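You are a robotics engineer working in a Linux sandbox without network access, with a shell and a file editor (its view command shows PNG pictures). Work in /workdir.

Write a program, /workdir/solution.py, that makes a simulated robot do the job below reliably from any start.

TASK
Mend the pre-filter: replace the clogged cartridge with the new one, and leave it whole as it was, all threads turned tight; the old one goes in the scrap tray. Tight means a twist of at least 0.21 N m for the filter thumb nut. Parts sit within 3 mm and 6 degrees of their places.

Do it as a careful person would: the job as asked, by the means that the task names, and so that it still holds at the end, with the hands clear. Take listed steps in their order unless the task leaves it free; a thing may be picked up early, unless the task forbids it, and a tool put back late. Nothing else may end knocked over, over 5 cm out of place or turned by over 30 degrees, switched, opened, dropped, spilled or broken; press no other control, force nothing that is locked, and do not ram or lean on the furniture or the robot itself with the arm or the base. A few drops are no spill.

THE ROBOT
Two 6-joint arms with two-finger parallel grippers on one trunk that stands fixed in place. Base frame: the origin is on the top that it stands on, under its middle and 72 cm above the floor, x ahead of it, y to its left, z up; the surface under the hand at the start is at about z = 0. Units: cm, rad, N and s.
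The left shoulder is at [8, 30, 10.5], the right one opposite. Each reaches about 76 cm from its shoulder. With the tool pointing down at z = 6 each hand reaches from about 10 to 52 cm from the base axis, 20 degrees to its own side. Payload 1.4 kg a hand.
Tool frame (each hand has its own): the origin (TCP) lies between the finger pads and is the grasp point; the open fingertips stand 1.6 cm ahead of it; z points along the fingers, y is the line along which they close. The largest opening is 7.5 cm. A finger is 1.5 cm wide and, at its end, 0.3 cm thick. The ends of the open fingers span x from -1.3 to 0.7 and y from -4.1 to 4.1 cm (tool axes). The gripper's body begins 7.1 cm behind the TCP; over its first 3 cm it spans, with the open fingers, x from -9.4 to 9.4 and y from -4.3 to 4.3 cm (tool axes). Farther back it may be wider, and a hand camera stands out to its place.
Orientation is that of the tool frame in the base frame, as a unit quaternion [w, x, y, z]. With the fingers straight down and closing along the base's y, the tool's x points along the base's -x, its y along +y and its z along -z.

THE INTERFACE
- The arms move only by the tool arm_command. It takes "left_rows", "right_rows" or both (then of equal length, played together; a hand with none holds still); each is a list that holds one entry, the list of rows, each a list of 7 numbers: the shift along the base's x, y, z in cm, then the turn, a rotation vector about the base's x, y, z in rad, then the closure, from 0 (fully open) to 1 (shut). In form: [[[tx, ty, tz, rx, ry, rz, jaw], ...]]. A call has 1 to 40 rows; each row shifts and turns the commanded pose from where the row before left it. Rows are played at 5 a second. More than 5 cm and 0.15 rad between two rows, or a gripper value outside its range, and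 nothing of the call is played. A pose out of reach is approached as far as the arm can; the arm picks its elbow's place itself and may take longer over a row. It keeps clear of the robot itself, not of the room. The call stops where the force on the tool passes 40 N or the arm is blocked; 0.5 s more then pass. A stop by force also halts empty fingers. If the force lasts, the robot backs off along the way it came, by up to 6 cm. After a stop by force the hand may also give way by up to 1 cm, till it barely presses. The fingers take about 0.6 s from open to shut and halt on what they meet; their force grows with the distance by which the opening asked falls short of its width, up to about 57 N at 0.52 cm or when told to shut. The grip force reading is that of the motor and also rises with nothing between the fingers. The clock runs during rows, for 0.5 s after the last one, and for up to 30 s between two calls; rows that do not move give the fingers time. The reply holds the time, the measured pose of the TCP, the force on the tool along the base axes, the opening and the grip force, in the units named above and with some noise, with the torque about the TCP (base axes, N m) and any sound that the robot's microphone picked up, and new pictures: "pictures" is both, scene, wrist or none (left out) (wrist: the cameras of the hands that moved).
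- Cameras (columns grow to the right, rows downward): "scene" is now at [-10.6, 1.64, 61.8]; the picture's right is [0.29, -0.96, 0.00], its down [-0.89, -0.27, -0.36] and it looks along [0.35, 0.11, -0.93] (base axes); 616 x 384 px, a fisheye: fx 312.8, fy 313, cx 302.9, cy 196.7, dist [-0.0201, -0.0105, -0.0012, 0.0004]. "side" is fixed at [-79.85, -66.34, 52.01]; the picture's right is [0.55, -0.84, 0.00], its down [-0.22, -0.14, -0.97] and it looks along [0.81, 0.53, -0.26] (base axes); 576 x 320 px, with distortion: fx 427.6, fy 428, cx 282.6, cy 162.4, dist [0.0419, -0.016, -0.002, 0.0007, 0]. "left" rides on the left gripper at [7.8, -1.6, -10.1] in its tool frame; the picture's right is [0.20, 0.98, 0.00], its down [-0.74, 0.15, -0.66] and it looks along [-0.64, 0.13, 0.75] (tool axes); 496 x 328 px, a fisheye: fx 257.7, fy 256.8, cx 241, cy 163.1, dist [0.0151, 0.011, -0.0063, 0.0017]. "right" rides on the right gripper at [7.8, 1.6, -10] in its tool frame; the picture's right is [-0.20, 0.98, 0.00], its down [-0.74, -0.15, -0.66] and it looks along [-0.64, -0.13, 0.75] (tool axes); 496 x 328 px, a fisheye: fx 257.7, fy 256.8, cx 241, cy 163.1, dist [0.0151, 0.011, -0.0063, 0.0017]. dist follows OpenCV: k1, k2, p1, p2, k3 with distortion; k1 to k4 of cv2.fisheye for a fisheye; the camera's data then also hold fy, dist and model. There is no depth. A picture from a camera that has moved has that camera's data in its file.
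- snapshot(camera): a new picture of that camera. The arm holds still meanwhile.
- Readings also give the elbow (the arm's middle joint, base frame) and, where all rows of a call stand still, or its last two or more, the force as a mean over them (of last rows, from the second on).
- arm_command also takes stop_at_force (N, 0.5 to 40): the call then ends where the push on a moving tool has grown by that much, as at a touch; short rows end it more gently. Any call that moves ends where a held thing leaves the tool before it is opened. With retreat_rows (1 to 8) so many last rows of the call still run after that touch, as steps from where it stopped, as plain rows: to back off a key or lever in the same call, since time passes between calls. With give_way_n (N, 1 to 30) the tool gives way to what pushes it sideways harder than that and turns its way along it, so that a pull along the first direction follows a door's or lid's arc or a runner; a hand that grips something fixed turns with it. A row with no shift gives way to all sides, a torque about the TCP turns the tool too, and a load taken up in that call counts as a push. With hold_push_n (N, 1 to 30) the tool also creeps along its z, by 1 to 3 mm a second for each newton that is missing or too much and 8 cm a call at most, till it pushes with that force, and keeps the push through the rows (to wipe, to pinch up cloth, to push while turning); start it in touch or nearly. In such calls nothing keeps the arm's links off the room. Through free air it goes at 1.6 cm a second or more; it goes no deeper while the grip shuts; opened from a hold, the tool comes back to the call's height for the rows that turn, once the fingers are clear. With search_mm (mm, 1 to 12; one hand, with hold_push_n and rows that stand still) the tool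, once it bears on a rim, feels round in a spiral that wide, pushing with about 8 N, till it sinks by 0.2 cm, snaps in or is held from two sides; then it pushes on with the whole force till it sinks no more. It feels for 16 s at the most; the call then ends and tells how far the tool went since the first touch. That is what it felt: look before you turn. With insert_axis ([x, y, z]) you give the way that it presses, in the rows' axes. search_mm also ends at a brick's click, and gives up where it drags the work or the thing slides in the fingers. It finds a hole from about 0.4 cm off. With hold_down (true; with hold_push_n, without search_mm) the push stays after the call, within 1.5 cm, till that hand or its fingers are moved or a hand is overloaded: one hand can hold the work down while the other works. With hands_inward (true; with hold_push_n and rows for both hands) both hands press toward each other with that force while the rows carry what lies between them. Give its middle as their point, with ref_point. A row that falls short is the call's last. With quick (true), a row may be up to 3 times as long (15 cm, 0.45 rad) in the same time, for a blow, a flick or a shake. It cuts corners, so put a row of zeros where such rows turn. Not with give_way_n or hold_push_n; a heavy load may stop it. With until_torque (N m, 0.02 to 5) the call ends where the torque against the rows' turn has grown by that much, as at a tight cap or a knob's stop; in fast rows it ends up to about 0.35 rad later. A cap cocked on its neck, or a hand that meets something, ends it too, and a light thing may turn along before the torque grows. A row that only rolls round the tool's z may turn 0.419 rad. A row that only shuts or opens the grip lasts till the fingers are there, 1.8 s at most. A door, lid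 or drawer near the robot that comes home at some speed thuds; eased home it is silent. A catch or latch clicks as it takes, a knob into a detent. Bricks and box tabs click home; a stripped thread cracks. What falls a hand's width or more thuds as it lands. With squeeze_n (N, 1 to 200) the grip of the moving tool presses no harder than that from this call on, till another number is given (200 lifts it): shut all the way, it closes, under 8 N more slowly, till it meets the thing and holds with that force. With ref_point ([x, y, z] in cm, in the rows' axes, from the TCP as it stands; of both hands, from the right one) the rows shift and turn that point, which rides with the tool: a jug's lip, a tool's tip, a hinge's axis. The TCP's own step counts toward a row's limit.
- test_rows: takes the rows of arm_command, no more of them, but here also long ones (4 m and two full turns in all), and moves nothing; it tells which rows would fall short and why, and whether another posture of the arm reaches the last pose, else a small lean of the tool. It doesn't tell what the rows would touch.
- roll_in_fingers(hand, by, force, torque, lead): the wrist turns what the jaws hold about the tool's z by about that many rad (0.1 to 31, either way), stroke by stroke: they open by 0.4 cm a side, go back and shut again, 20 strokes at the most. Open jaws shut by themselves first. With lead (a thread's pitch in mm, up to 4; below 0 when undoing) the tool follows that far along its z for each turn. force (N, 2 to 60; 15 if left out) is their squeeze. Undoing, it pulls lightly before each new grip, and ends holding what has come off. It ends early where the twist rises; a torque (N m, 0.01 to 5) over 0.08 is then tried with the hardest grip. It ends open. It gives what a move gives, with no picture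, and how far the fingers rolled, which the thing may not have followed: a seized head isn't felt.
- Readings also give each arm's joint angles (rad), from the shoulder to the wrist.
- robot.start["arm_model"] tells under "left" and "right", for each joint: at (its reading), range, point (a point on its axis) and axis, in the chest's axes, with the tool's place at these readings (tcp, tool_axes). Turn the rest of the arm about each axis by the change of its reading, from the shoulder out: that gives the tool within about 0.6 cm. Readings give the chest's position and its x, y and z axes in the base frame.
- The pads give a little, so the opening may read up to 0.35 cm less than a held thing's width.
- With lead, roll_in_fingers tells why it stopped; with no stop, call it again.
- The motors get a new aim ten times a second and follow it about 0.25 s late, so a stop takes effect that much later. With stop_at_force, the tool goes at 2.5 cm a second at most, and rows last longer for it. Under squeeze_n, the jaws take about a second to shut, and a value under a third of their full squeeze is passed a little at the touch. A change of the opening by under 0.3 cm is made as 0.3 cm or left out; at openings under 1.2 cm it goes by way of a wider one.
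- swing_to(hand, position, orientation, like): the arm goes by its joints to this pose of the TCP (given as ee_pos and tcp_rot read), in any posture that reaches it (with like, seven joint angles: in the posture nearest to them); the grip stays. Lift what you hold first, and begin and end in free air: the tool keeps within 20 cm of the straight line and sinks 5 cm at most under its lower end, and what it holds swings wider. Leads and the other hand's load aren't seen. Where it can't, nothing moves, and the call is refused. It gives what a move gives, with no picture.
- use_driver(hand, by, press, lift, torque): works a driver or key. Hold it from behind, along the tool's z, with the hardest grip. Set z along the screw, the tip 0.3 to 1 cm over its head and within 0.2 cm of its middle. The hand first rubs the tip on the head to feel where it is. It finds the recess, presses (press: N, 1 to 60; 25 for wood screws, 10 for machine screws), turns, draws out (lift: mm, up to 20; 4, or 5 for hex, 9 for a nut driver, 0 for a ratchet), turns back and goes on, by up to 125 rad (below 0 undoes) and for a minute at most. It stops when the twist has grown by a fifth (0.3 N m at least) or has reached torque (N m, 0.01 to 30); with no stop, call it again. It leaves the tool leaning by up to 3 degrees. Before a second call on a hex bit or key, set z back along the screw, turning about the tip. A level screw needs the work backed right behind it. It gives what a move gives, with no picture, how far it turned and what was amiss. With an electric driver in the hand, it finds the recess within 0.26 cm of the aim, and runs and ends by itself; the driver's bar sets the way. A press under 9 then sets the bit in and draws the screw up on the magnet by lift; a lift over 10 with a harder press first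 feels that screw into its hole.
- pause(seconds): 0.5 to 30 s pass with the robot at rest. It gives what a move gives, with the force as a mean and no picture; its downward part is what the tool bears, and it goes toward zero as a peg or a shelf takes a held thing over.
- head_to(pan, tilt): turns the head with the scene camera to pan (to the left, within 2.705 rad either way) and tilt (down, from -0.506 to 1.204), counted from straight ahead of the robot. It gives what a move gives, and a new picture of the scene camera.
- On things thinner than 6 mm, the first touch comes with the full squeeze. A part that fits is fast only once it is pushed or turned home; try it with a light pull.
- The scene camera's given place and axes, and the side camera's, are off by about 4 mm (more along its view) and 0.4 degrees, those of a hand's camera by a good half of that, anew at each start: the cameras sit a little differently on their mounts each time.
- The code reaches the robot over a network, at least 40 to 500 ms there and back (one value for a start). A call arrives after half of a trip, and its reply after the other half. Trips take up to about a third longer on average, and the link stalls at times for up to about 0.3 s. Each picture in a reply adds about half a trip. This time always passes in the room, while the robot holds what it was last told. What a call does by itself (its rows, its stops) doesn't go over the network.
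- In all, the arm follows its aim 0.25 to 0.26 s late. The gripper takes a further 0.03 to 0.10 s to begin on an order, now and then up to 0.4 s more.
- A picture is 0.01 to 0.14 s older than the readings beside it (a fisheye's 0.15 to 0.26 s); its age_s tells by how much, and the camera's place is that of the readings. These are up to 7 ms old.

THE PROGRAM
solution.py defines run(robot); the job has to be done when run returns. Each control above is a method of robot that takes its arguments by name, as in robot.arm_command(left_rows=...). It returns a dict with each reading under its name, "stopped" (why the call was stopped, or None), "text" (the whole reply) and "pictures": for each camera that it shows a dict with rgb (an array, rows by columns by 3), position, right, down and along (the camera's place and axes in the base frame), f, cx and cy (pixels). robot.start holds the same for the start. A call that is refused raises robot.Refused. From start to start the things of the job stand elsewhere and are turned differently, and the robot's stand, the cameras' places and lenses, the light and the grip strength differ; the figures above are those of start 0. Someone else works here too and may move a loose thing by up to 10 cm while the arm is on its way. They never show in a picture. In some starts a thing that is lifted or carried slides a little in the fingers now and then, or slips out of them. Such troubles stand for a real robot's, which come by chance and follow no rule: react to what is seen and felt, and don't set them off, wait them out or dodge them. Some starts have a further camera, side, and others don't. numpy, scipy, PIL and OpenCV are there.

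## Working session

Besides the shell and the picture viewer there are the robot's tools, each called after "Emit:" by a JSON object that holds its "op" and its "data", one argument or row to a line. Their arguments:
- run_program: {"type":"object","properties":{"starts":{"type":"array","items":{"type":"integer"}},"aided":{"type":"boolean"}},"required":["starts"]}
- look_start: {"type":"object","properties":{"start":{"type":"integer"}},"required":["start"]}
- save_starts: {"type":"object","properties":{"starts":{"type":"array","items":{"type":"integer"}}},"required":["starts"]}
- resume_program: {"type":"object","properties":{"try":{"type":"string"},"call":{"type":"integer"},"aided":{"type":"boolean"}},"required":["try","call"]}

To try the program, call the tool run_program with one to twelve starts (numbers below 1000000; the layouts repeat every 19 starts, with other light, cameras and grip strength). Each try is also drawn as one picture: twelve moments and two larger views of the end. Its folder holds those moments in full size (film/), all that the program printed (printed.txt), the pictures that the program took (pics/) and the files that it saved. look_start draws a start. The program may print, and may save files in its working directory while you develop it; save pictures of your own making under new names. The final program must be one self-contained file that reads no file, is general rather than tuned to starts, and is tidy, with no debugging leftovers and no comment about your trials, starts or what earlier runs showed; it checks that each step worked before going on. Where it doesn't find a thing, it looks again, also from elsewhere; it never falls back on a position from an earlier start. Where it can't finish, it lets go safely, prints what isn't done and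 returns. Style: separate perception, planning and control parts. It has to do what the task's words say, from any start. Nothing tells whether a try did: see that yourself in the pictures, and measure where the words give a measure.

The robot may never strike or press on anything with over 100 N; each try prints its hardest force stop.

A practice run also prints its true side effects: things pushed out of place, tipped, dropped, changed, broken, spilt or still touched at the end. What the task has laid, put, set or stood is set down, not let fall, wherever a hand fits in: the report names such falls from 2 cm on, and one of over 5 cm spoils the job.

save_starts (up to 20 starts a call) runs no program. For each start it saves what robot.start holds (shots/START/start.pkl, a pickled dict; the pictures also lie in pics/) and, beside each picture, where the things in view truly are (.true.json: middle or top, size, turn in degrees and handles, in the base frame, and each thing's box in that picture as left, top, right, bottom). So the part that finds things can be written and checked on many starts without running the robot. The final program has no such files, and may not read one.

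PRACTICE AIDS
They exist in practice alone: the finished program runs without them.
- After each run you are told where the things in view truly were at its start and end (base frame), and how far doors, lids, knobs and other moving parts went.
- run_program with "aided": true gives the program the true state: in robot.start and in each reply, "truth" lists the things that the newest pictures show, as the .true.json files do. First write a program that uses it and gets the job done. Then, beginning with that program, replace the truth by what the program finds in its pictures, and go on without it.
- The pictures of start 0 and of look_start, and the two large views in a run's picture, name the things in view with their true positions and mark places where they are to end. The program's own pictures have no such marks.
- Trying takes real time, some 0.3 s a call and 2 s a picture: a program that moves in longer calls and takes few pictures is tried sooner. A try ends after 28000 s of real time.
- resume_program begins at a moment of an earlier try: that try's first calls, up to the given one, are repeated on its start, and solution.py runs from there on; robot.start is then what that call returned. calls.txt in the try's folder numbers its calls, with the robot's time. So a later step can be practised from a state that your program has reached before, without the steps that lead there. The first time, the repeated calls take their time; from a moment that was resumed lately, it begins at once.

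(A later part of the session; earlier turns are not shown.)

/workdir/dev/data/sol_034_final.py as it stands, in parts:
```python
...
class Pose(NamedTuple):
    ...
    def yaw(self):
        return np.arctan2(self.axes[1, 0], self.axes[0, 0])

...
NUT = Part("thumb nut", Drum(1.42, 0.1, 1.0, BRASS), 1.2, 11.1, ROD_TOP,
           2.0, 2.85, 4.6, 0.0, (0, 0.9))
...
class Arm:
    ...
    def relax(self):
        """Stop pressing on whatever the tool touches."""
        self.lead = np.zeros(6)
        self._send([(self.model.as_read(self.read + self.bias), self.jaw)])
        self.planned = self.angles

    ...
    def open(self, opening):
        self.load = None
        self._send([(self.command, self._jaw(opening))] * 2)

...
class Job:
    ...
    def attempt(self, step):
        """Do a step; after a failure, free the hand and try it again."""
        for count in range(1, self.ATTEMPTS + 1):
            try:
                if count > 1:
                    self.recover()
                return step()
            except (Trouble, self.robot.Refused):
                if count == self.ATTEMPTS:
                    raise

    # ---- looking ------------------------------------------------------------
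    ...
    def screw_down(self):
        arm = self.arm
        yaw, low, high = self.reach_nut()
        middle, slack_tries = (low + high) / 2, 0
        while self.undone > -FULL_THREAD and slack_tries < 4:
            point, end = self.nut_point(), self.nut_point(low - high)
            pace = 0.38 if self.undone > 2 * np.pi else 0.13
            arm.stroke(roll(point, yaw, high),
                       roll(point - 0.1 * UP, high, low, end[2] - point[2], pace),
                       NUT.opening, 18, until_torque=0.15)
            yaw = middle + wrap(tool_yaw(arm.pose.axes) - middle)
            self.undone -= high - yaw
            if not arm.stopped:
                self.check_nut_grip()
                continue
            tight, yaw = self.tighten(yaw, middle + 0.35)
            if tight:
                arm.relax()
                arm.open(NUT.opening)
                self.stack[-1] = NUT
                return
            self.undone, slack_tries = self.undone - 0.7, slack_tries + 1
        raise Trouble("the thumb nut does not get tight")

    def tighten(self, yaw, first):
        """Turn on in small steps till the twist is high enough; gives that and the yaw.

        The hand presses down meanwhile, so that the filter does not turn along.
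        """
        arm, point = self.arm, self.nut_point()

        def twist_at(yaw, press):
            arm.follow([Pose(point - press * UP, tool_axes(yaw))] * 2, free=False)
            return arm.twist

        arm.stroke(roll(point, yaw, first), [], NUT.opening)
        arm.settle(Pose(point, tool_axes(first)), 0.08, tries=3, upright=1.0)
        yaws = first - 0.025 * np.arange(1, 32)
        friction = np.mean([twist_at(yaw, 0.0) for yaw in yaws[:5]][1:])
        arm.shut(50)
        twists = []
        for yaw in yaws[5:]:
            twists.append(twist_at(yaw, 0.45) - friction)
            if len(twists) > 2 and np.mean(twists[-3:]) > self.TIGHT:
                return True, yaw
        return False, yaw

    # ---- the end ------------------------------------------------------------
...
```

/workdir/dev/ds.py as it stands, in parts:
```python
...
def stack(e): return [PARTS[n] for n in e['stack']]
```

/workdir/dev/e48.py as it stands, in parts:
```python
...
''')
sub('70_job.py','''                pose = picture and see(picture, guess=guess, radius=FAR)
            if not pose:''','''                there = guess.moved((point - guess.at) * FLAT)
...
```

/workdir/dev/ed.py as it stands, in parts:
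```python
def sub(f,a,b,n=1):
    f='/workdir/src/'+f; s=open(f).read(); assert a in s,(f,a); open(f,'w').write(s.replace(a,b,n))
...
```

Emit:
{"op": "run_program", "data": {
  "starts": [79,80,81,82,83,84,85,86,87,88,89,90]
}}

```text
start 79: the program ran to its end; ended at 1009 s after 550 calls; force stops 0; side effects: none; picture: runs/034_start79/film.png
truly, at the start (base frame, cm): water filter base middle [15.3, 9.9, 6.6], turned -104.0 degrees; new cartridge middle [20.4, 29.9, 3.5], turned -89.0 degrees; filter barrel middle [15.3, 9.9, 6.6], turned -104.0 degrees; filter cover middle [15.3, 9.9, 10.3], turned -104.0 degrees; filter thumb nut middle [15.3, 9.9, 11.7], turned -104.0 degrees; rod cap middle [15.3, 9.9, 13.3], turned -104.0 degrees; clogged cartridge middle [15.3, 9.9, 6.0], turned -104.0 degrees; scrap tray top [21.6, -19.4, 0.4], turned -93.0 degrees; blue cartridge tray middle [20.4, 29.9, 1.1], turned -89.0 degrees; scrap tray middle [21.6, -19.4, 1.3], turned -93.0 degrees; water filter leaflet middle [45.0, 0.5, 13.3], turned -107.0 degrees; flat batteries drawer middle [67.7, 18.8, 30.4], slid to 0.0 (shut 0.0, open 9.0); spare pegs drawer middle [67.7, 9.6, 30.4], slid to 0.0 (shut 0.0, open 9.0); odds and ends drawer middle [67.7, -8.8, 30.4], slid to 0.0 (shut 0.0, open 9.0); coat buttons drawer middle [67.7, 18.8, 37.0], slid to 0.0 (shut 0.0, open 9.0); rechargeable battery middle [66.3, -10.5, 38.1], turned 90.0 degrees
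truly, at the end (base frame, cm): water filter base middle [15.3, 9.9, 6.6], turned -104.0 degrees; new cartridge middle [15.4, 9.8, 6.0], turned 139.0 degrees; filter barrel middle [15.2, 9.9, 6.6], turned -109.0 degrees; filter cover middle [15.3, 9.9, 10.3], turned -106.0 degrees; filter thumb nut middle [15.3, 9.9, 11.7], turned -41.0 degrees; rod cap middle [15.3, 9.9, 13.3], turned -101.0 degrees; clogged cartridge middle [21.0, -18.1, 3.4], turned -104.0 degrees; scrap tray top [21.6, -19.4, 0.4], turned -93.0 degrees; blue cartridge tray middle [20.4, 29.9, 1.1], turned -89.0 degrees; scrap tray middle [21.6, -19.4, 1.3], turned -93.0 degrees
truly, parts that move: flat batteries drawer slides from 0 (shut) to 90 (open) mm: 0 at the start, 0 to 0 on the way, 0 at the end; spare pegs drawer slides from 0 (shut) to 90 (open) mm: 0 at the start, 0 to 0 on the way, 0 at the end; odds and ends drawer slides from 0 (shut) to 90 (open) mm: 0 at the start, 0 to 0 on the way, 0 at the end; coat buttons drawer slides from 0 (shut) to 90 (open) mm: 0 at the start, 0 to 0 on the way, 0 at the end; spare batteries drawer slides from 0 (shut) to 90 (open) mm: 0 at the start, 0 to 0 on the way, 0 at the end; rubber bands drawer slides from 0 (shut) to 90 (open) mm: 0 at the start, 0 to 0 on the way, 0 at the end; tap washers drawer slides from 0 (shut) to 90 (open) mm: 0 at the start, 0 to 0 on the way, 0 at the end
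The filter is whole and tight, with the new cartridge in it.

start 80: the program ran to its end; ended at 1200 s after 642 calls; force stops 0; side effects: none; picture: runs/034_start80/film.png
truly, at the start (base frame, cm): water filter base middle [24.0, 31.3, 6.6], turned 154.0 degrees; new cartridge middle [12.1, 5.8, 3.5], turned 77.0 degrees; filter barrel middle [24.0, 31.3, 6.6], turned 154.0 degrees; filter cover middle [24.0, 31.3, 10.3], turned 154.0 degrees; filter thumb nut middle [24.0, 31.3, 11.7], turned 154.0 degrees; rod cap middle [24.0, 31.3, 13.3], turned 154.0 degrees; clogged cartridge middle [24.0, 31.3, 6.0], turned 154.0 degrees; scrap tray top [9.5, 50.0, 0.4], turned 90.0 degrees; blue cartridge tray middle [12.1, 5.8, 1.1], turned 77.0 degrees; scrap tray middle [9.5, 50.0, 1.3], turned 90.0 degrees
truly, at the end (base frame, cm): water filter base middle [24.0, 31.3, 6.6], turned 154.0 degrees; new cartridge middle [24.0, 31.3, 6.0], turned 157.0 degrees; filter barrel middle [23.9, 31.2, 6.6], turned 152.0 degrees; filter cover middle [23.9, 31.3, 10.3], turned 145.0 degrees; filter thumb nut middle [24.0, 31.3, 11.7], turned -155.0 degrees; rod cap middle [24.0, 31.3, 13.3], turned 158.0 degrees; clogged cartridge middle [10.2, 49.1, 3.4], turned -130.0 degrees; scrap tray top [9.5, 50.0, 0.4], turned 90.0 degrees; scrap tray middle [9.5, 50.0, 1.3], turned 90.0 degrees; water filter leaflet middle [-14.7, 31.6, 13.3], turned 82.0 degrees
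The filter is whole and tight, with the new cartridge in it.

start 81: the program ran to its end; ended at 1008 s after 540 calls; force stops 0; side effects: none; picture: runs/034_start81/film.png
truly, at the start (base frame, cm): water filter base middle [11.4, 2.6, 6.6], turned -101.0 degrees; new cartridge middle [18.2, 23.5, 3.5], turned -88.0 degrees; filter barrel middle [11.4, 2.6, 6.6], turned -101.0 degrees; filter cover middle [11.4, 2.6, 10.3], turned -101.0 degrees; filter thumb nut middle [11.4, 2.6, 11.7], turned -101.0 degrees; rod cap middle [11.4, 2.6, 13.3], turned -101.0 degrees; clogged cartridge middle [11.4, 2.6, 6.0], turned -101.0 degrees; scrap tray top [20.9, -18.6, 0.4], turned -89.0 degrees; scrap tray middle [20.9, -18.6, 1.3], turned -89.0 degrees; blue cartridge tray middle [18.2, 23.5, 1.1], turned -88.0 degrees; water filter leaflet middle [47.1, 3.0, 13.3], turned -99.0 degrees; flat batteries drawer middle [67.7, 18.8, 30.4], slid to 0.0 (shut 0.0, open 9.0); massager frame middle [22.5, -34.0, -16.2], turned -90.0 degrees; toothbrush station base middle [20.5, 23.0, -18.0], turned -90.0 degrees; spare pegs drawer middle [67.7, 9.6, 30.4], slid to 0.0 (shut 0.0, open 9.0); coat buttons drawer middle [67.7, 18.8, 37.0], slid to 0.0 (shut 0.0, open 9.0)
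truly, at the end (base frame, cm): water filter base middle [11.4, 2.6, 6.6], turned -101.0 degrees; new cartridge middle [11.4, 2.6, 6.0], turned 154.0 degrees; filter barrel middle [11.4, 2.6, 6.6], turned -101.0 degrees; filter cover middle [11.4, 2.6, 10.3], turned -105.0 degrees; filter thumb nut middle [11.4, 2.6, 11.7], turned -62.0 degrees; rod cap middle [11.4, 2.6, 13.3], turned -78.0 degrees; clogged cartridge middle [20.3, -17.6, 3.4], turned -96.0 degrees; scrap tray top [20.9, -18.6, 0.4], turned -89.0 degrees; blue cartridge tray middle [18.2, 23.5, 1.1], turned -88.0 degrees; scrap tray middle [20.9, -18.6, 1.3], turned -89.0 degrees; weighted airer foot middle [21.5, 51.0, -17.4], turned -90.0 degrees; massager frame middle [22.5, -34.0, -16.2], turned -90.0 degrees
truly, parts that move: flat batteries drawer slides from 0 (shut) to 90 (open) mm: 0 at the start, 0 to 0 on the way, 0 at the end; spare pegs drawer slides from 0 (shut) to 90 (open) mm: 0 at the start, 0 to 0 on the way, 0 at the end; coat buttons drawer slides from 0 (shut) to 90 (open) mm: 0 at the start, 0 to 0 on the way, 0 at the end; odds and ends drawer slides from 0 (shut) to 90 (open) mm: 0 at the start, 0 to 0 on the way, 0 at the end
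The filter is whole and tight, with the new cartridge in it.

start 82: the program ran to its end; ended at 969 s after 539 calls; force stops 0; side effects: none; picture: runs/034_start82/film.png
truly, at the start (base frame, cm): water filter base middle [9.6, 14.1, 6.6], turned -82.0 degrees; new cartridge middle [19.8, 29.8, 3.5], turned -89.0 degrees; cartridge seal middle [9.6, 14.1, 9.6], turned -82.0 degrees; filter barrel middle [9.6, 14.1, 6.6], turned -82.0 degrees; filter cover middle [9.6, 14.1, 10.3], turned -82.0 degrees; filter thumb nut middle [9.6, 14.1, 11.7], turned -82.0 degrees; rod cap middle [9.6, 14.1, 13.3], turned -82.0 degrees; clogged cartridge middle [9.6, 14.1, 6.0], turned -82.0 degrees; scrap tray top [23.0, -18.9, 0.4], turned -87.0 degrees; scrap tray middle [23.0, -18.9, 1.3], turned -87.0 degrees; blue cartridge tray middle [19.8, 29.8, 1.1], turned -89.0 degrees; water filter leaflet middle [48.1, -5.1, 13.3], turned -92.0 degrees; rechargeable battery middle [64.2, 20.5, 31.5], turned 90.0 degrees; flat batteries drawer middle [67.7, 18.8, 30.4], slid to 0.0 (shut 0.0, open 9.0); coat buttons drawer middle [67.7, 18.8, 37.0], slid to 0.0 (shut 0.0, open 9.0); spare pegs drawer middle [67.7, 9.6, 30.4], slid to 0.0 (shut 0.0, open 9.0)
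truly, at the end (base frame, cm): water filter base middle [9.6, 14.1, 6.6], turned -82.0 degrees; new cartridge middle [9.7, 14.0, 6.0], turned 150.0 degrees; cartridge seal middle [9.7, 14.1, 9.6], turned -94.0 degrees; filter barrel middle [9.5, 14.0, 6.6], turned -84.0 degrees; filter cover middle [9.6, 14.1, 10.3], turned -82.0 degrees; filter thumb nut middle [9.6, 14.1, 11.7], turned -41.0 degrees; rod cap middle [9.6, 14.1, 13.3], turned -87.0 degrees; clogged cartridge middle [22.4, -17.6, 3.4], turned -101.0 degrees; scrap tray top [23.0, -18.9, 0.4], turned -87.0 degrees; blue cartridge tray middle [19.8, 29.8, 1.1], turned -89.0 degrees; scrap tray middle [23.0, -18.9, 1.3], turned -87.0 degrees
truly, parts that move: flat batteries drawer slides from 0 (shut) to 90 (open) mm: 0 at the start, 0 to 0 on the way, 0 at the end; coat buttons drawer slides from 0 (shut) to 90 (open) mm: 0 at the start, 0 to 0 on the way, 0 at the end; spare pegs drawer slides from 0 (shut) to 90 (open) mm: 0 at the start, 0 to 0 on the way, 0 at the end
The filter is whole and tight, with the new cartridge in it.

start 83: the program ran to its end; ended at 1161 s after 628 calls; force stops 0; side effects: none; picture: runs/034_start83/film.png
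truly, at the start (base frame, cm): water filter base middle [18.2, -4.3, 6.6], turned -136.0 degrees; new cartridge middle [16.5, 19.3, 3.5], turned -82.0 degrees; cartridge seal middle [18.2, -4.3, 9.6], turned -136.0 degrees; filter barrel middle [18.2, -4.3, 6.6], turned -136.0 degrees; filter cover middle [18.2, -4.3, 10.3], turned -136.0 degrees; filter thumb nut middle [18.2, -4.3, 11.7], turned -136.0 degrees; rod cap middle [18.2, -4.3, 13.3], turned -136.0 degrees; clogged cartridge middle [18.2, -4.3, 6.0], turned -136.0 degrees; scrap tray top [21.7, -24.3, 0.4], turned -85.0 degrees; scrap tray middle [21.7, -24.3, 1.3], turned -85.0 degrees; water filter leaflet middle [42.1, -5.6, 13.3], turned -94.0 degrees; blue cartridge tray middle [16.5, 19.3, 1.1], turned -82.0 degrees; flat batteries drawer middle [67.7, 13.8, 30.4], slid to 0.0 (shut 0.0, open 9.0); coat buttons drawer middle [67.7, 13.8, 37.0], slid to 0.0 (shut 0.0, open 9.0); spare pegs drawer middle [67.7, 4.6, 30.4], slid to 0.0 (shut 0.0, open 9.0); odds and ends drawer middle [67.7, -13.8, 30.4], slid to 0.0 (shut 0.0, open 9.0)
truly, at the end (base frame, cm): water filter base middle [18.2, -4.3, 6.6], turned -136.0 degrees; new cartridge middle [18.1, -4.4, 6.0], turned -102.0 degrees; cartridge seal middle [18.1, -4.3, 9.6], turned -145.0 degrees; filter barrel middle [18.1, -4.3, 6.6], turned -135.0 degrees; filter cover middle [18.2, -4.3, 10.3], turned -150.0 degrees; filter thumb nut middle [18.2, -4.3, 11.7], turned -70.0 degrees; rod cap middle [18.2, -4.3, 13.3], turned -136.0 degrees; clogged cartridge middle [20.5, -24.7, 3.4], turned -137.0 degrees; scrap tray top [21.7, -24.3, 0.4], turned -85.0 degrees; scrap tray middle [21.7, -24.3, 1.3], turned -85.0 degrees; blue cartridge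 tray middle [16.4, 19.2, 1.1], turned -82.0 degrees
truly, parts that move: flat batteries drawer slides from 0 (shut) to 90 (open) mm: 0 at the start, 0 to 0 on the way, 0 at the end; coat buttons drawer slides from 0 (shut) to 90 (open) mm: 0 at the start, 0 to 0 on the way, 0 at the end; spare pegs drawer slides from 0 (shut) to 90 (open) mm: 0 at the start, 0 to 0 on the way, 0 at the end; odds and ends drawer slides from 0 (shut) to 90 (open) mm: 0 at the start, 0 to 0 on the way, 0 at the end
The filter is whole and tight, with the new cartridge in it.

start 84: the program ran to its end; ended at 968 s after 556 calls; force stops 0; side effects: none; picture: runs/034_start84/film.png
truly, at the start (base frame, cm): water filter base middle [15.7, 12.7, 6.6], turned -52.0 degrees; new cartridge middle [20.2, 29.4, 3.5], turned -91.0 degrees; cartridge seal middle [15.7, 12.7, 9.6], turned -52.0 degrees; filter barrel middle [15.7, 12.7, 6.6], turned -52.0 degrees; filter cover middle [15.7, 12.7, 10.3], turned -52.0 degrees; filter thumb nut middle [15.7, 12.7, 11.7], turned -52.0 degrees; rod cap middle [15.7, 12.7, 13.3], turned -52.0 degrees; clogged cartridge middle [15.7, 12.7, 6.0], turned -52.0 degrees; scrap tray top [20.5, -20.0, 0.4], turned -90.0 degrees; blue cartridge tray middle [20.2, 29.4, 1.1], turned -91.0 degrees; scrap tray middle [20.5, -20.0, 1.3], turned -90.0 degrees; water filter leaflet middle [44.2, 0.4, 13.3], turned -107.0 degrees; flat batteries drawer middle [67.7, 18.8, 30.4], slid to 0.0 (shut 0.0, open 9.0); spare pegs drawer middle [67.7, 9.6, 30.4], slid to 0.0 (shut 0.0, open 9.0); odds and ends drawer middle [67.7, -8.8, 30.4], slid to 0.0 (shut 0.0, open 9.0); coat buttons drawer middle [67.7, 18.8, 37.0], slid to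 0.0 (shut 0.0, open 9.0)
truly, at the end (base frame, cm): water filter base middle [15.7, 12.7, 6.6], turned -52.0 degrees; new cartridge middle [15.7, 12.8, 6.0], turned 142.0 degrees; cartridge seal middle [15.7, 12.8, 9.6], turned -52.0 degrees; filter barrel middle [15.6, 12.8, 6.6], turned -52.0 degrees; filter cover middle [15.7, 12.8, 10.3], turned -57.0 degrees; filter thumb nut middle [15.7, 12.7, 11.7], turned -13.0 degrees; rod cap middle [15.7, 12.7, 13.3], turned -50.0 degrees; clogged cartridge middle [20.0, -18.8, 3.4], turned -110.0 degrees; blue cartridge tray middle [20.2, 29.4, 1.1], turned -91.0 degrees; scrap tray middle [20.5, -20.0, 1.3], turned -90.0 degrees
truly, parts that move: flat batteries drawer slides from 0 (shut) to 90 (open) mm: 0 at the start, 0 to 0 on the way, 0 at the end; spare pegs drawer slides from 0 (shut) to 90 (open) mm: 0 at the start, 0 to 0 on the way, 0 at the end; odds and ends drawer slides from 0 (shut) to 90 (open) mm: 0 at the start, 0 to 0 on the way, 0 at the end; coat buttons drawer slides from 0 (shut) to 90 (open) mm: 0 at the start, 0 to 0 on the way, 0 at the end; spare batteries drawer slides from 0 (shut) to 90 (open) mm: 0 at the start, 0 to 0 on the way, 0 at the end; rubber bands drawer slides from 0 (shut) to 90 (open) mm: 0 at the start, 0 to 0 on the way, 0 at the end
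The filter is whole and tight, with the new cartridge in it.

start 85: the program ran to its end; ended at 975 s after 516 calls; force stops 0; side effects: none; picture: runs/034_start85/film.png
truly, at the start (base frame, cm): water filter base middle [15.4, 13.5, 6.6], turned -53.0 degrees; new cartridge middle [19.6, 39.1, 3.5], turned -100.0 degrees; filter barrel middle [15.4, 13.5, 6.6], turned -53.0 degrees; filter cover middle [15.4, 13.5, 10.3], turned -53.0 degrees; filter thumb nut middle [15.4, 13.5, 11.7], turned -53.0 degrees; rod cap middle [15.4, 13.5, 13.3], turned -53.0 degrees; clogged cartridge middle [15.4, 13.5, 6.0], turned -53.0 degrees; scrap tray top [21.6, -9.1, 0.4], turned -84.0 degrees; blue cartridge tray middle [19.6, 39.1, 1.1], turned -100.0 degrees; water filter leaflet middle [48.1, 6.7, 13.3], turned -71.0 degrees; scrap tray middle [21.6, -9.1, 1.3], turned -84.0 degrees; white linen tray middle [49.5, -24.0, -18.2], turned -90.0 degrees; flat batteries drawer middle [67.7, 28.8, 30.4], slid to 0.0 (shut 0.0, open 9.0); spare pegs drawer middle [67.7, 19.6, 30.4], slid to 0.0 (shut 0.0, open 9.0); coat buttons drawer middle [67.7, 28.8, 37.0], slid to 0.0 (shut 0.0, open 9.0); rubber bands drawer middle [67.7, 10.4, 30.4], slid to 0.0 (shut 0.0, open 9.0)
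truly, at the end (base frame, cm): water filter base middle [15.4, 13.5, 6.6], turned -53.0 degrees; new cartridge middle [15.4, 13.4, 6.0], turned 114.0 degrees; filter barrel middle [15.3, 13.5, 6.6], turned -54.0 degrees; filter cover middle [15.3, 13.5, 10.3], turned -60.0 degrees; filter thumb nut middle [15.4, 13.5, 11.7], turned 13.0 degrees; rod cap middle [15.4, 13.5, 13.3], turned -49.0 degrees; clogged cartridge middle [20.7, -7.8, 3.4], turned -61.0 degrees; scrap tray top [21.6, -9.1, 0.4], turned -84.0 degrees; blue cartridge tray middle [19.6, 39.1, 1.1], turned -100.0 degrees
truly, parts that move: flat batteries drawer slides from 0 (shut) to 90 (open) mm: 0 at the start, 0 to 0 on the way, 0 at the end; spare pegs drawer slides from 0 (shut) to 90 (open) mm: 0 at the start, 0 to 0 on the way, 0 at the end; coat buttons drawer slides from 0 (shut) to 90 (open) mm: 0 at the start, 0 to 0 on the way, 0 at the end; rubber bands drawer slides from 0 (shut) to 90 (open) mm: 0 at the start, 0 to 0 on the way, 0 at the end; tap washers drawer slides from 0 (shut) to 90 (open) mm: 0 at the start, 0 to 0 on the way, 0 at the end
The filter is whole and tight, with the new cartridge in it.

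start 86: the program ran to its end; ended at 1007 s after 566 calls; force stops 0; side effects: none; picture: runs/034_start86/film.png
truly, at the start (base frame, cm): water filter base middle [15.0, 17.7, 6.6], turned -21.0 degrees; new cartridge middle [17.8, 44.0, 3.5], turned -71.0 degrees; cartridge seal middle [15.0, 17.7, 9.6], turned -21.0 degrees; filter barrel middle [15.0, 17.7, 6.6], turned -21.0 degrees; filter cover middle [15.0, 17.7, 10.3], turned -21.0 degrees; filter thumb nut middle [15.0, 17.7, 11.7], turned -21.0 degrees; rod cap middle [15.0, 17.7, 13.3], turned -21.0 degrees; clogged cartridge middle [15.0, 17.7, 6.0], turned -21.0 degrees; scrap tray top [20.5, 0.0, 0.4], turned -90.0 degrees; water filter leaflet middle [41.7, 23.3, 13.3], turned -81.0 degrees; blue cartridge tray middle [17.8, 44.0, 1.1], turned -71.0 degrees; scrap tray middle [20.5, 0.0, 1.3], turned -90.0 degrees; spare pegs drawer middle [67.7, 29.6, 30.4], slid to 0.0 (shut 0.0, open 9.0); rubber bands drawer middle [67.7, 20.4, 30.4], slid to 0.0 (shut 0.0, open 9.0); flat batteries drawer middle [67.7, 38.8, 30.4], slid to 0.0 (shut 0.0, open 9.0); tap washers drawer middle [67.7, 29.6, 37.0], slid to 0.0 (shut 0.0, open 9.0)
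truly, at the end (base frame, cm): water filter base middle [15.0, 17.8, 6.6], turned -21.0 degrees; new cartridge middle [15.1, 17.7, 6.0], turned 175.0 degrees; cartridge seal middle [15.0, 17.8, 9.6], turned -24.0 degrees; filter barrel middle [15.1, 17.7, 6.6], turned -22.0 degrees; filter cover middle [15.1, 17.7, 10.3], turned -20.0 degrees; filter thumb nut middle [15.0, 17.8, 11.7], turned 120.0 degrees; rod cap middle [15.0, 17.8, 13.3], turned -22.0 degrees; clogged cartridge middle [19.8, 1.0, 3.4], turned -57.0 degrees; scrap tray top [20.5, 0.0, 0.4], turned -90.0 degrees; blue cartridge tray middle [17.8, 44.0, 1.1], turned -71.0 degrees; water filter leaflet middle [41.7, 23.3, 13.3], turned -81.0 degrees
truly, parts that move: spare pegs drawer slides from 0 (shut) to 90 (open) mm: 0 at the start, 0 to 0 on the way, 0 at the end; rubber bands drawer slides from 0 (shut) to 90 (open) mm: 0 at the start, 0 to 0 on the way, 0 at the end; flat batteries drawer slides from 0 (shut) to 90 (open) mm: 0 at the start, 0 to 0 on the way, 0 at the end; tap washers drawer slides from 0 (shut) to 90 (open) mm: 0 at the start, 0 to 0 on the way, 0 at the end
The filter is whole and tight, with the new cartridge in it.

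start 87: the simulator could not run this start; take another

start 88: the program ran to its end; ended at 930 s after 522 calls; force stops 0; side effects: none; picture: runs/034_start88/film.png
truly, at the start (base frame, cm): water filter base middle [19.6, 11.3, 6.6], turned -74.0 degrees; new cartridge middle [19.9, 30.2, 3.5], turned -92.0 degrees; cartridge seal middle [19.6, 11.3, 9.6], turned -74.0 degrees; filter barrel middle [19.6, 11.3, 6.6], turned -74.0 degrees; filter cover middle [19.6, 11.3, 10.3], turned -74.0 degrees; filter thumb nut middle [19.6, 11.3, 11.7], turned -74.0 degrees; rod cap middle [19.6, 11.3, 13.3], turned -74.0 degrees; clogged cartridge middle [19.6, 11.3, 6.0], turned -74.0 degrees; scrap tray top [20.5, -20.0, 0.4], turned -90.0 degrees; blue cartridge tray middle [19.9, 30.2, 1.1], turned -92.0 degrees; scrap tray middle [20.5, -20.0, 1.3], turned -90.0 degrees; water filter leaflet middle [41.1, 4.8, 13.3], turned -92.0 degrees; odds and ends drawer middle [67.7, -8.8, 30.4], slid to 0.0 (shut 0.0, open 9.0); spare batteries drawer middle [67.7, -8.8, 37.0], slid to 0.0 (shut 0.0, open 9.0); flat batteries drawer middle [67.7, 18.8, 30.4], slid to 0.0 (shut 0.0, open 9.0); rubber bands drawer middle [67.7, 0.4, 30.4], slid to 0.0 (shut 0.0, open 9.0)
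truly, at the end (base frame, cm): water filter base middle [19.6, 11.3, 6.6], turned -74.0 degrees; new cartridge middle [19.7, 11.3, 6.0], turned 144.0 degrees; filter barrel middle [19.6, 11.3, 6.6], turned -74.0 degrees; filter cover middle [19.6, 11.3, 10.3], turned -77.0 degrees; filter thumb nut middle [19.6, 11.3, 11.7], turned -27.0 degrees; rod cap middle [19.6, 11.3, 13.3], turned -75.0 degrees; clogged cartridge middle [19.9, -18.6, 3.4], turned -96.0 degrees; scrap tray top [20.5, -20.0, 0.4], turned -90.0 degrees; blue cartridge tray middle [19.8, 30.2, 1.1], turned -92.0 degrees; scrap tray middle [20.5, -20.0, 1.3], turned -90.0 degrees
truly, parts that move: odds and ends drawer slides from 0 (shut) to 90 (open) mm: 0 at the start, 0 to 0 on the way, 0 at the end; spare batteries drawer slides from 0 (shut) to 90 (open) mm: 0 at the start, 0 to 0 on the way, 0 at the end; flat batteries drawer slides from 0 (shut) to 90 (open) mm: 0 at the start, 0 to 0 on the way, 0 at the end; rubber bands drawer slides from 0 (shut) to 90 (open) mm: 0 at the start, 0 to 0 on the way, 0 at the end
The filter is whole and tight, with the new cartridge in it.

start 89: the program ran to its end; ended at 924 s after 542 calls; force stops 0; side effects: none; picture: runs/034_start89/film.png
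truly, at the start (base frame, cm): water filter base middle [16.0, 5.7, 6.6], turned -77.0 degrees; new cartridge middle [18.8, 24.6, 3.5], turned -93.0 degrees; filter barrel middle [16.0, 5.7, 6.6], turned -77.0 degrees; filter cover middle [16.0, 5.7, 10.3], turned -77.0 degrees; filter thumb nut middle [16.0, 5.7, 11.7], turned -77.0 degrees; rod cap middle [16.0, 5.7, 13.3], turned -77.0 degrees; clogged cartridge middle [16.0, 5.7, 6.0], turned -77.0 degrees; scrap tray top [20.5, -20.0, 0.4], turned -90.0 degrees; blue cartridge tray middle [18.8, 24.6, 1.1], turned -93.0 degrees; scrap tray middle [20.5, -20.0, 1.3], turned -90.0 degrees; water filter leaflet middle [44.1, -0.7, 13.3], turned -78.0 degrees; white linen tray middle [49.5, -34.0, -18.2], turned -90.0 degrees; flat batteries drawer middle [67.7, 18.8, 30.4], slid to 0.0 (shut 0.0, open 9.0); spare pegs drawer middle [67.7, 9.6, 30.4], slid to 0.0 (shut 0.0, open 9.0); coat buttons drawer middle [67.7, 18.8, 37.0], slid to 0.0 (shut 0.0, open 9.0); odds and ends drawer middle [67.7, -8.8, 30.4], slid to 0.0 (shut 0.0, open 9.0)
truly, at the end (base frame, cm): water filter base middle [16.0, 5.7, 6.6], turned -77.0 degrees; new cartridge middle [16.0, 5.8, 6.0], turned 152.0 degrees; filter barrel middle [15.9, 5.7, 6.6], turned -79.0 degrees; filter cover middle [15.9, 5.7, 10.3], turned -80.0 degrees; filter thumb nut middle [16.0, 5.7, 11.7], turned -21.0 degrees; rod cap middle [16.0, 5.7, 13.3], turned -78.0 degrees; clogged cartridge middle [19.6, -18.9, 3.4], turned -83.0 degrees; scrap tray top [20.5, -20.0, 0.4], turned -90.0 degrees; blue cartridge tray middle [18.8, 24.6, 1.1], turned -93.0 degrees; scrap tray middle [20.5, -20.0, 1.3], turned -90.0 degrees
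truly, parts that move: flat batteries drawer slides from 0 (shut) to 90 (open) mm: 0 at the start, 0 to 0 on the way, 0 at the end; spare pegs drawer slides from 0 (shut) to 90 (open) mm: 0 at the start, 0 to 0 on the way, 0 at the end; coat buttons drawer slides from 0 (shut) to 90 (open) mm: 0 at the start, 0 to 0 on the way, 0 at the end; odds and ends drawer slides from 0 (shut) to 90 (open) mm: 0 at the start, 0 to 0 on the way, 0 at the end; spare batteries drawer slides from 0 (shut) to 90 (open) mm: 0 at the start, 0 to 0 on the way, 0 at the end
The filter is whole and tight, with the new cartridge in it.

start 90: the program ran to its end; ended at 1161 s after 532 calls; force stops 0; side effects: none; picture: runs/034_start90/film.png
truly, at the start (base frame, cm): water filter base middle [13.1, 10.6, 6.6], turned -21.0 degrees; new cartridge middle [14.7, 40.3, 3.5], turned -88.0 degrees; filter barrel middle [13.1, 10.6, 6.6], turned -21.0 degrees; filter cover middle [13.1, 10.6, 10.3], turned -21.0 degrees; filter thumb nut middle [13.1, 10.6, 11.7], turned -21.0 degrees; rod cap middle [13.1, 10.6, 13.3], turned -21.0 degrees; clogged cartridge middle [13.1, 10.6, 6.0], turned -21.0 degrees; scrap tray top [15.5, -10.0, 0.4], turned -90.0 degrees; blue cartridge tray middle [14.7, 40.3, 1.1], turned -88.0 degrees; water filter leaflet middle [42.8, 8.7, 13.3], turned -80.0 degrees; scrap tray middle [15.5, -10.0, 1.3], turned -90.0 degrees; flat batteries drawer middle [62.7, 28.8, 30.4], slid to 0.0 (shut 0.0, open 9.0); spare pegs drawer middle [62.7, 19.6, 30.4], slid to 0.0 (shut 0.0, open 9.0); coat buttons drawer middle [62.7, 28.8, 37.0], slid to 0.0 (shut 0.0, open 9.0); tap washers drawer middle [62.7, 19.6, 37.0], slid to 0.0 (shut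 0.0, open 9.0); rubber bands drawer middle [62.7, 10.4, 30.4], slid to 0.0 (shut 0.0, open 9.0)
truly, at the end (base frame, cm): water filter base middle [13.1, 10.6, 6.6], turned -21.0 degrees; new cartridge middle [13.0, 10.7, 6.0], turned 85.0 degrees; filter barrel middle [13.1, 10.7, 6.6], turned -25.0 degrees; filter cover middle [13.1, 10.7, 10.3], turned -26.0 degrees; filter thumb nut middle [13.1, 10.6, 11.7], turned 25.0 degrees; rod cap middle [13.1, 10.6, 13.3], turned -21.0 degrees; clogged cartridge middle [14.9, -8.9, 3.4], turned -27.0 degrees; scrap tray top [15.5, -10.0, 0.4], turned -90.0 degrees; blue cartridge tray middle [14.7, 40.3, 1.1], turned -88.0 degrees; scrap tray middle [15.5, -10.0, 1.3], turned -90.0 degrees
truly, parts that move: flat batteries drawer slides from 0 (shut) to 90 (open) mm: 0 at the start, 0 to 0 on the way, 0 at the end; spare pegs drawer slides from 0 (shut) to 90 (open) mm: 0 at the start, 0 to 0 on the way, 0 at the end; coat buttons drawer slides from 0 (shut) to 90 (open) mm: 0 at the start, 0 to 0 on the way, 0 at the end; tap washers drawer slides from 0 (shut) to 90 (open) mm: 0 at the start, 0 to 0 on the way, 0 at the end; rubber bands drawer slides from 0 (shut) to 90 (open) mm: 0 at the start, 0 to 0 on the way, 0 at the end; odds and ends drawer slides from 0 (shut) to 90 (open) mm: 0 at the start, 0 to 0 on the way, 0 at the end
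The filter is whole and tight, with the new cartridge in it.
```

```bash
cd /workdir; ls runs/034_start80; sed -n '1,6p;500,506p' runs/034_start80/calls.txt | cut -c1-260; for s in 79 80 81 82 83 84 85 86 88 89 90; do echo $s $(grep -ci "left the\|slip\|thud\|stopped" runs/034_start$s/calls.txt) $(cat runs/034_start$s/printed.txt | head -3); done
```

```text
calls.txt
film
film.png
pics
printed.txt
solution.py
1 0.2 s snapshot
2 3.6 s swing_to
3 4.6 s swing_to
4 7.6 s arm_command
5 10.7 s arm_command
6 12.6 s head_to
500 922.1 s test_rows
501 926.3 s arm_command
502 927.3 s arm_command
503 927.8 s test_rows
504 931.2 s arm_command
505 932.2 s arm_command
506 932.8 s test_rows
79 0 The filter is whole and tight, with the new cartridge in it.
80 0 The filter is whole and tight, with the new cartridge in it.
81 0 The filter is whole and tight, with the new cartridge in it.
82 0 The filter is whole and tight, with the new cartridge in it.
83 0 The filter is whole and tight, with the new cartridge in it.
84 0 The filter is whole and tight, with the new cartridge in it.
85 0 The filter is whole and tight, with the new cartridge in it.
86 0 The filter is whole and tight, with the new cartridge in it.
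88 0 The filter is whole and tight, with the new cartridge in it.
89 0 The filter is whole and tight, with the new cartridge in it.
90 0 The filter is whole and tight, with the new cartridge in it.
```

View /workdir/runs/034_start80/film.png

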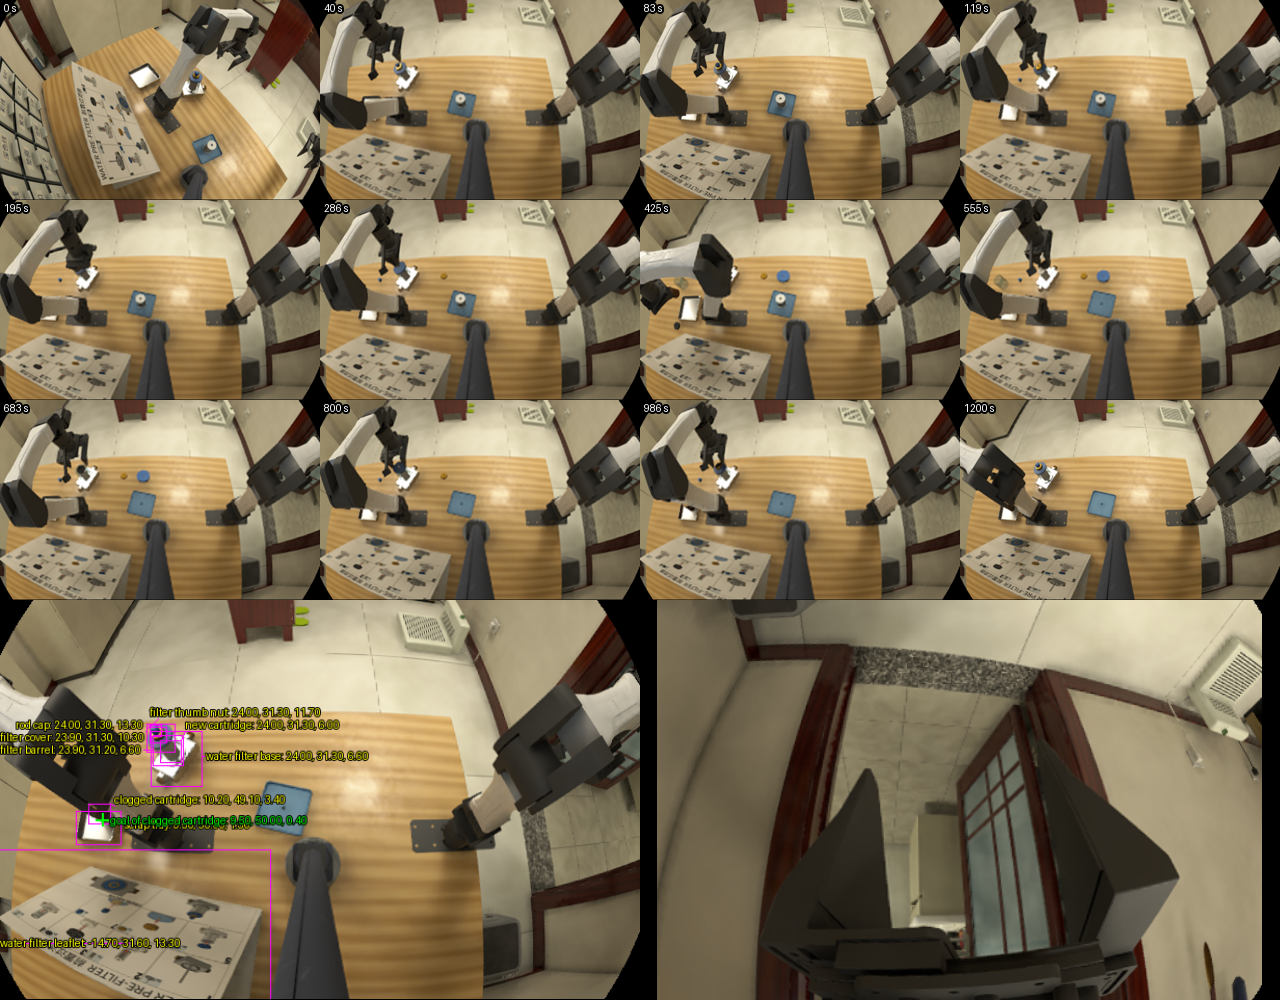

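```bash
cd /workdir/dev; python - <<'E'
from ed import *
sub('70_job.py','''            except (Trouble, self.robot.Refused):
                if count == self.ATTEMPTS:
                    raise
''','''            except (Trouble, self.robot.Refused) as trouble:
                if count == self.ATTEMPTS:
                    raise
                print(f"Trying again: {trouble}.")
''')
sub('70_job.py','''            tight, yaw = self.tighten(yaw, middle + 0.35)
            if tight:
                arm.relax()
                arm.open(NUT.opening)
                self.stack[-1] = NUT
                return
''','''            twist, yaw = self.tighten(yaw, middle + 0.35)
            if twist > self.TIGHT:
                arm.relax()
                arm.open(NUT.opening)
                self.stack[-1] = NUT
                print(f"The thumb nut is tightened to {twist:.2f} N m.")
                return
''')
sub('70_job.py','till the twist is high enough; gives that and the yaw.','till the twist is high enough; gives the twist and the yaw.')
sub('70_job.py','''                return True, yaw
        return False, yaw
''','''                break
        return np.mean(twists[-3:]), yaw
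''')
E
python build.py final; cd ..; diff dev/data/sol_034_final.py solution.py; awk 'length>100{print FILENAME": "FNR}' solution.py; python -c "import solution"; rm -rf __pycache__; cp solution.py dev/data/sol_035_final.py; cp -r src dev/src_035
```

```text
1475c1475
<             except (Trouble, self.robot.Refused):
---
>             except (Trouble, self.robot.Refused) as trouble:
1477a1478
>                 print(f"Trying again: {trouble}.")
2028,2029c2029,2030
<             tight, yaw = self.tighten(yaw, middle + 0.35)
<             if tight:
---
>             twist, yaw = self.tighten(yaw, middle + 0.35)
>             if twist > self.TIGHT:
2032a2034
>                 print(f"The thumb nut is tightened to {twist:.2f} N m.")
2038c2040
<         """Turn on in small steps till the twist is high enough; gives that and the yaw.
---
>         """Turn on in small steps till the twist is high enough; gives the twist and the yaw.
2057,2058c2059,2060
<                 return True, yaw
<         return False, yaw
---
>                 break
>         return np.mean(twists[-3:]), yaw
```

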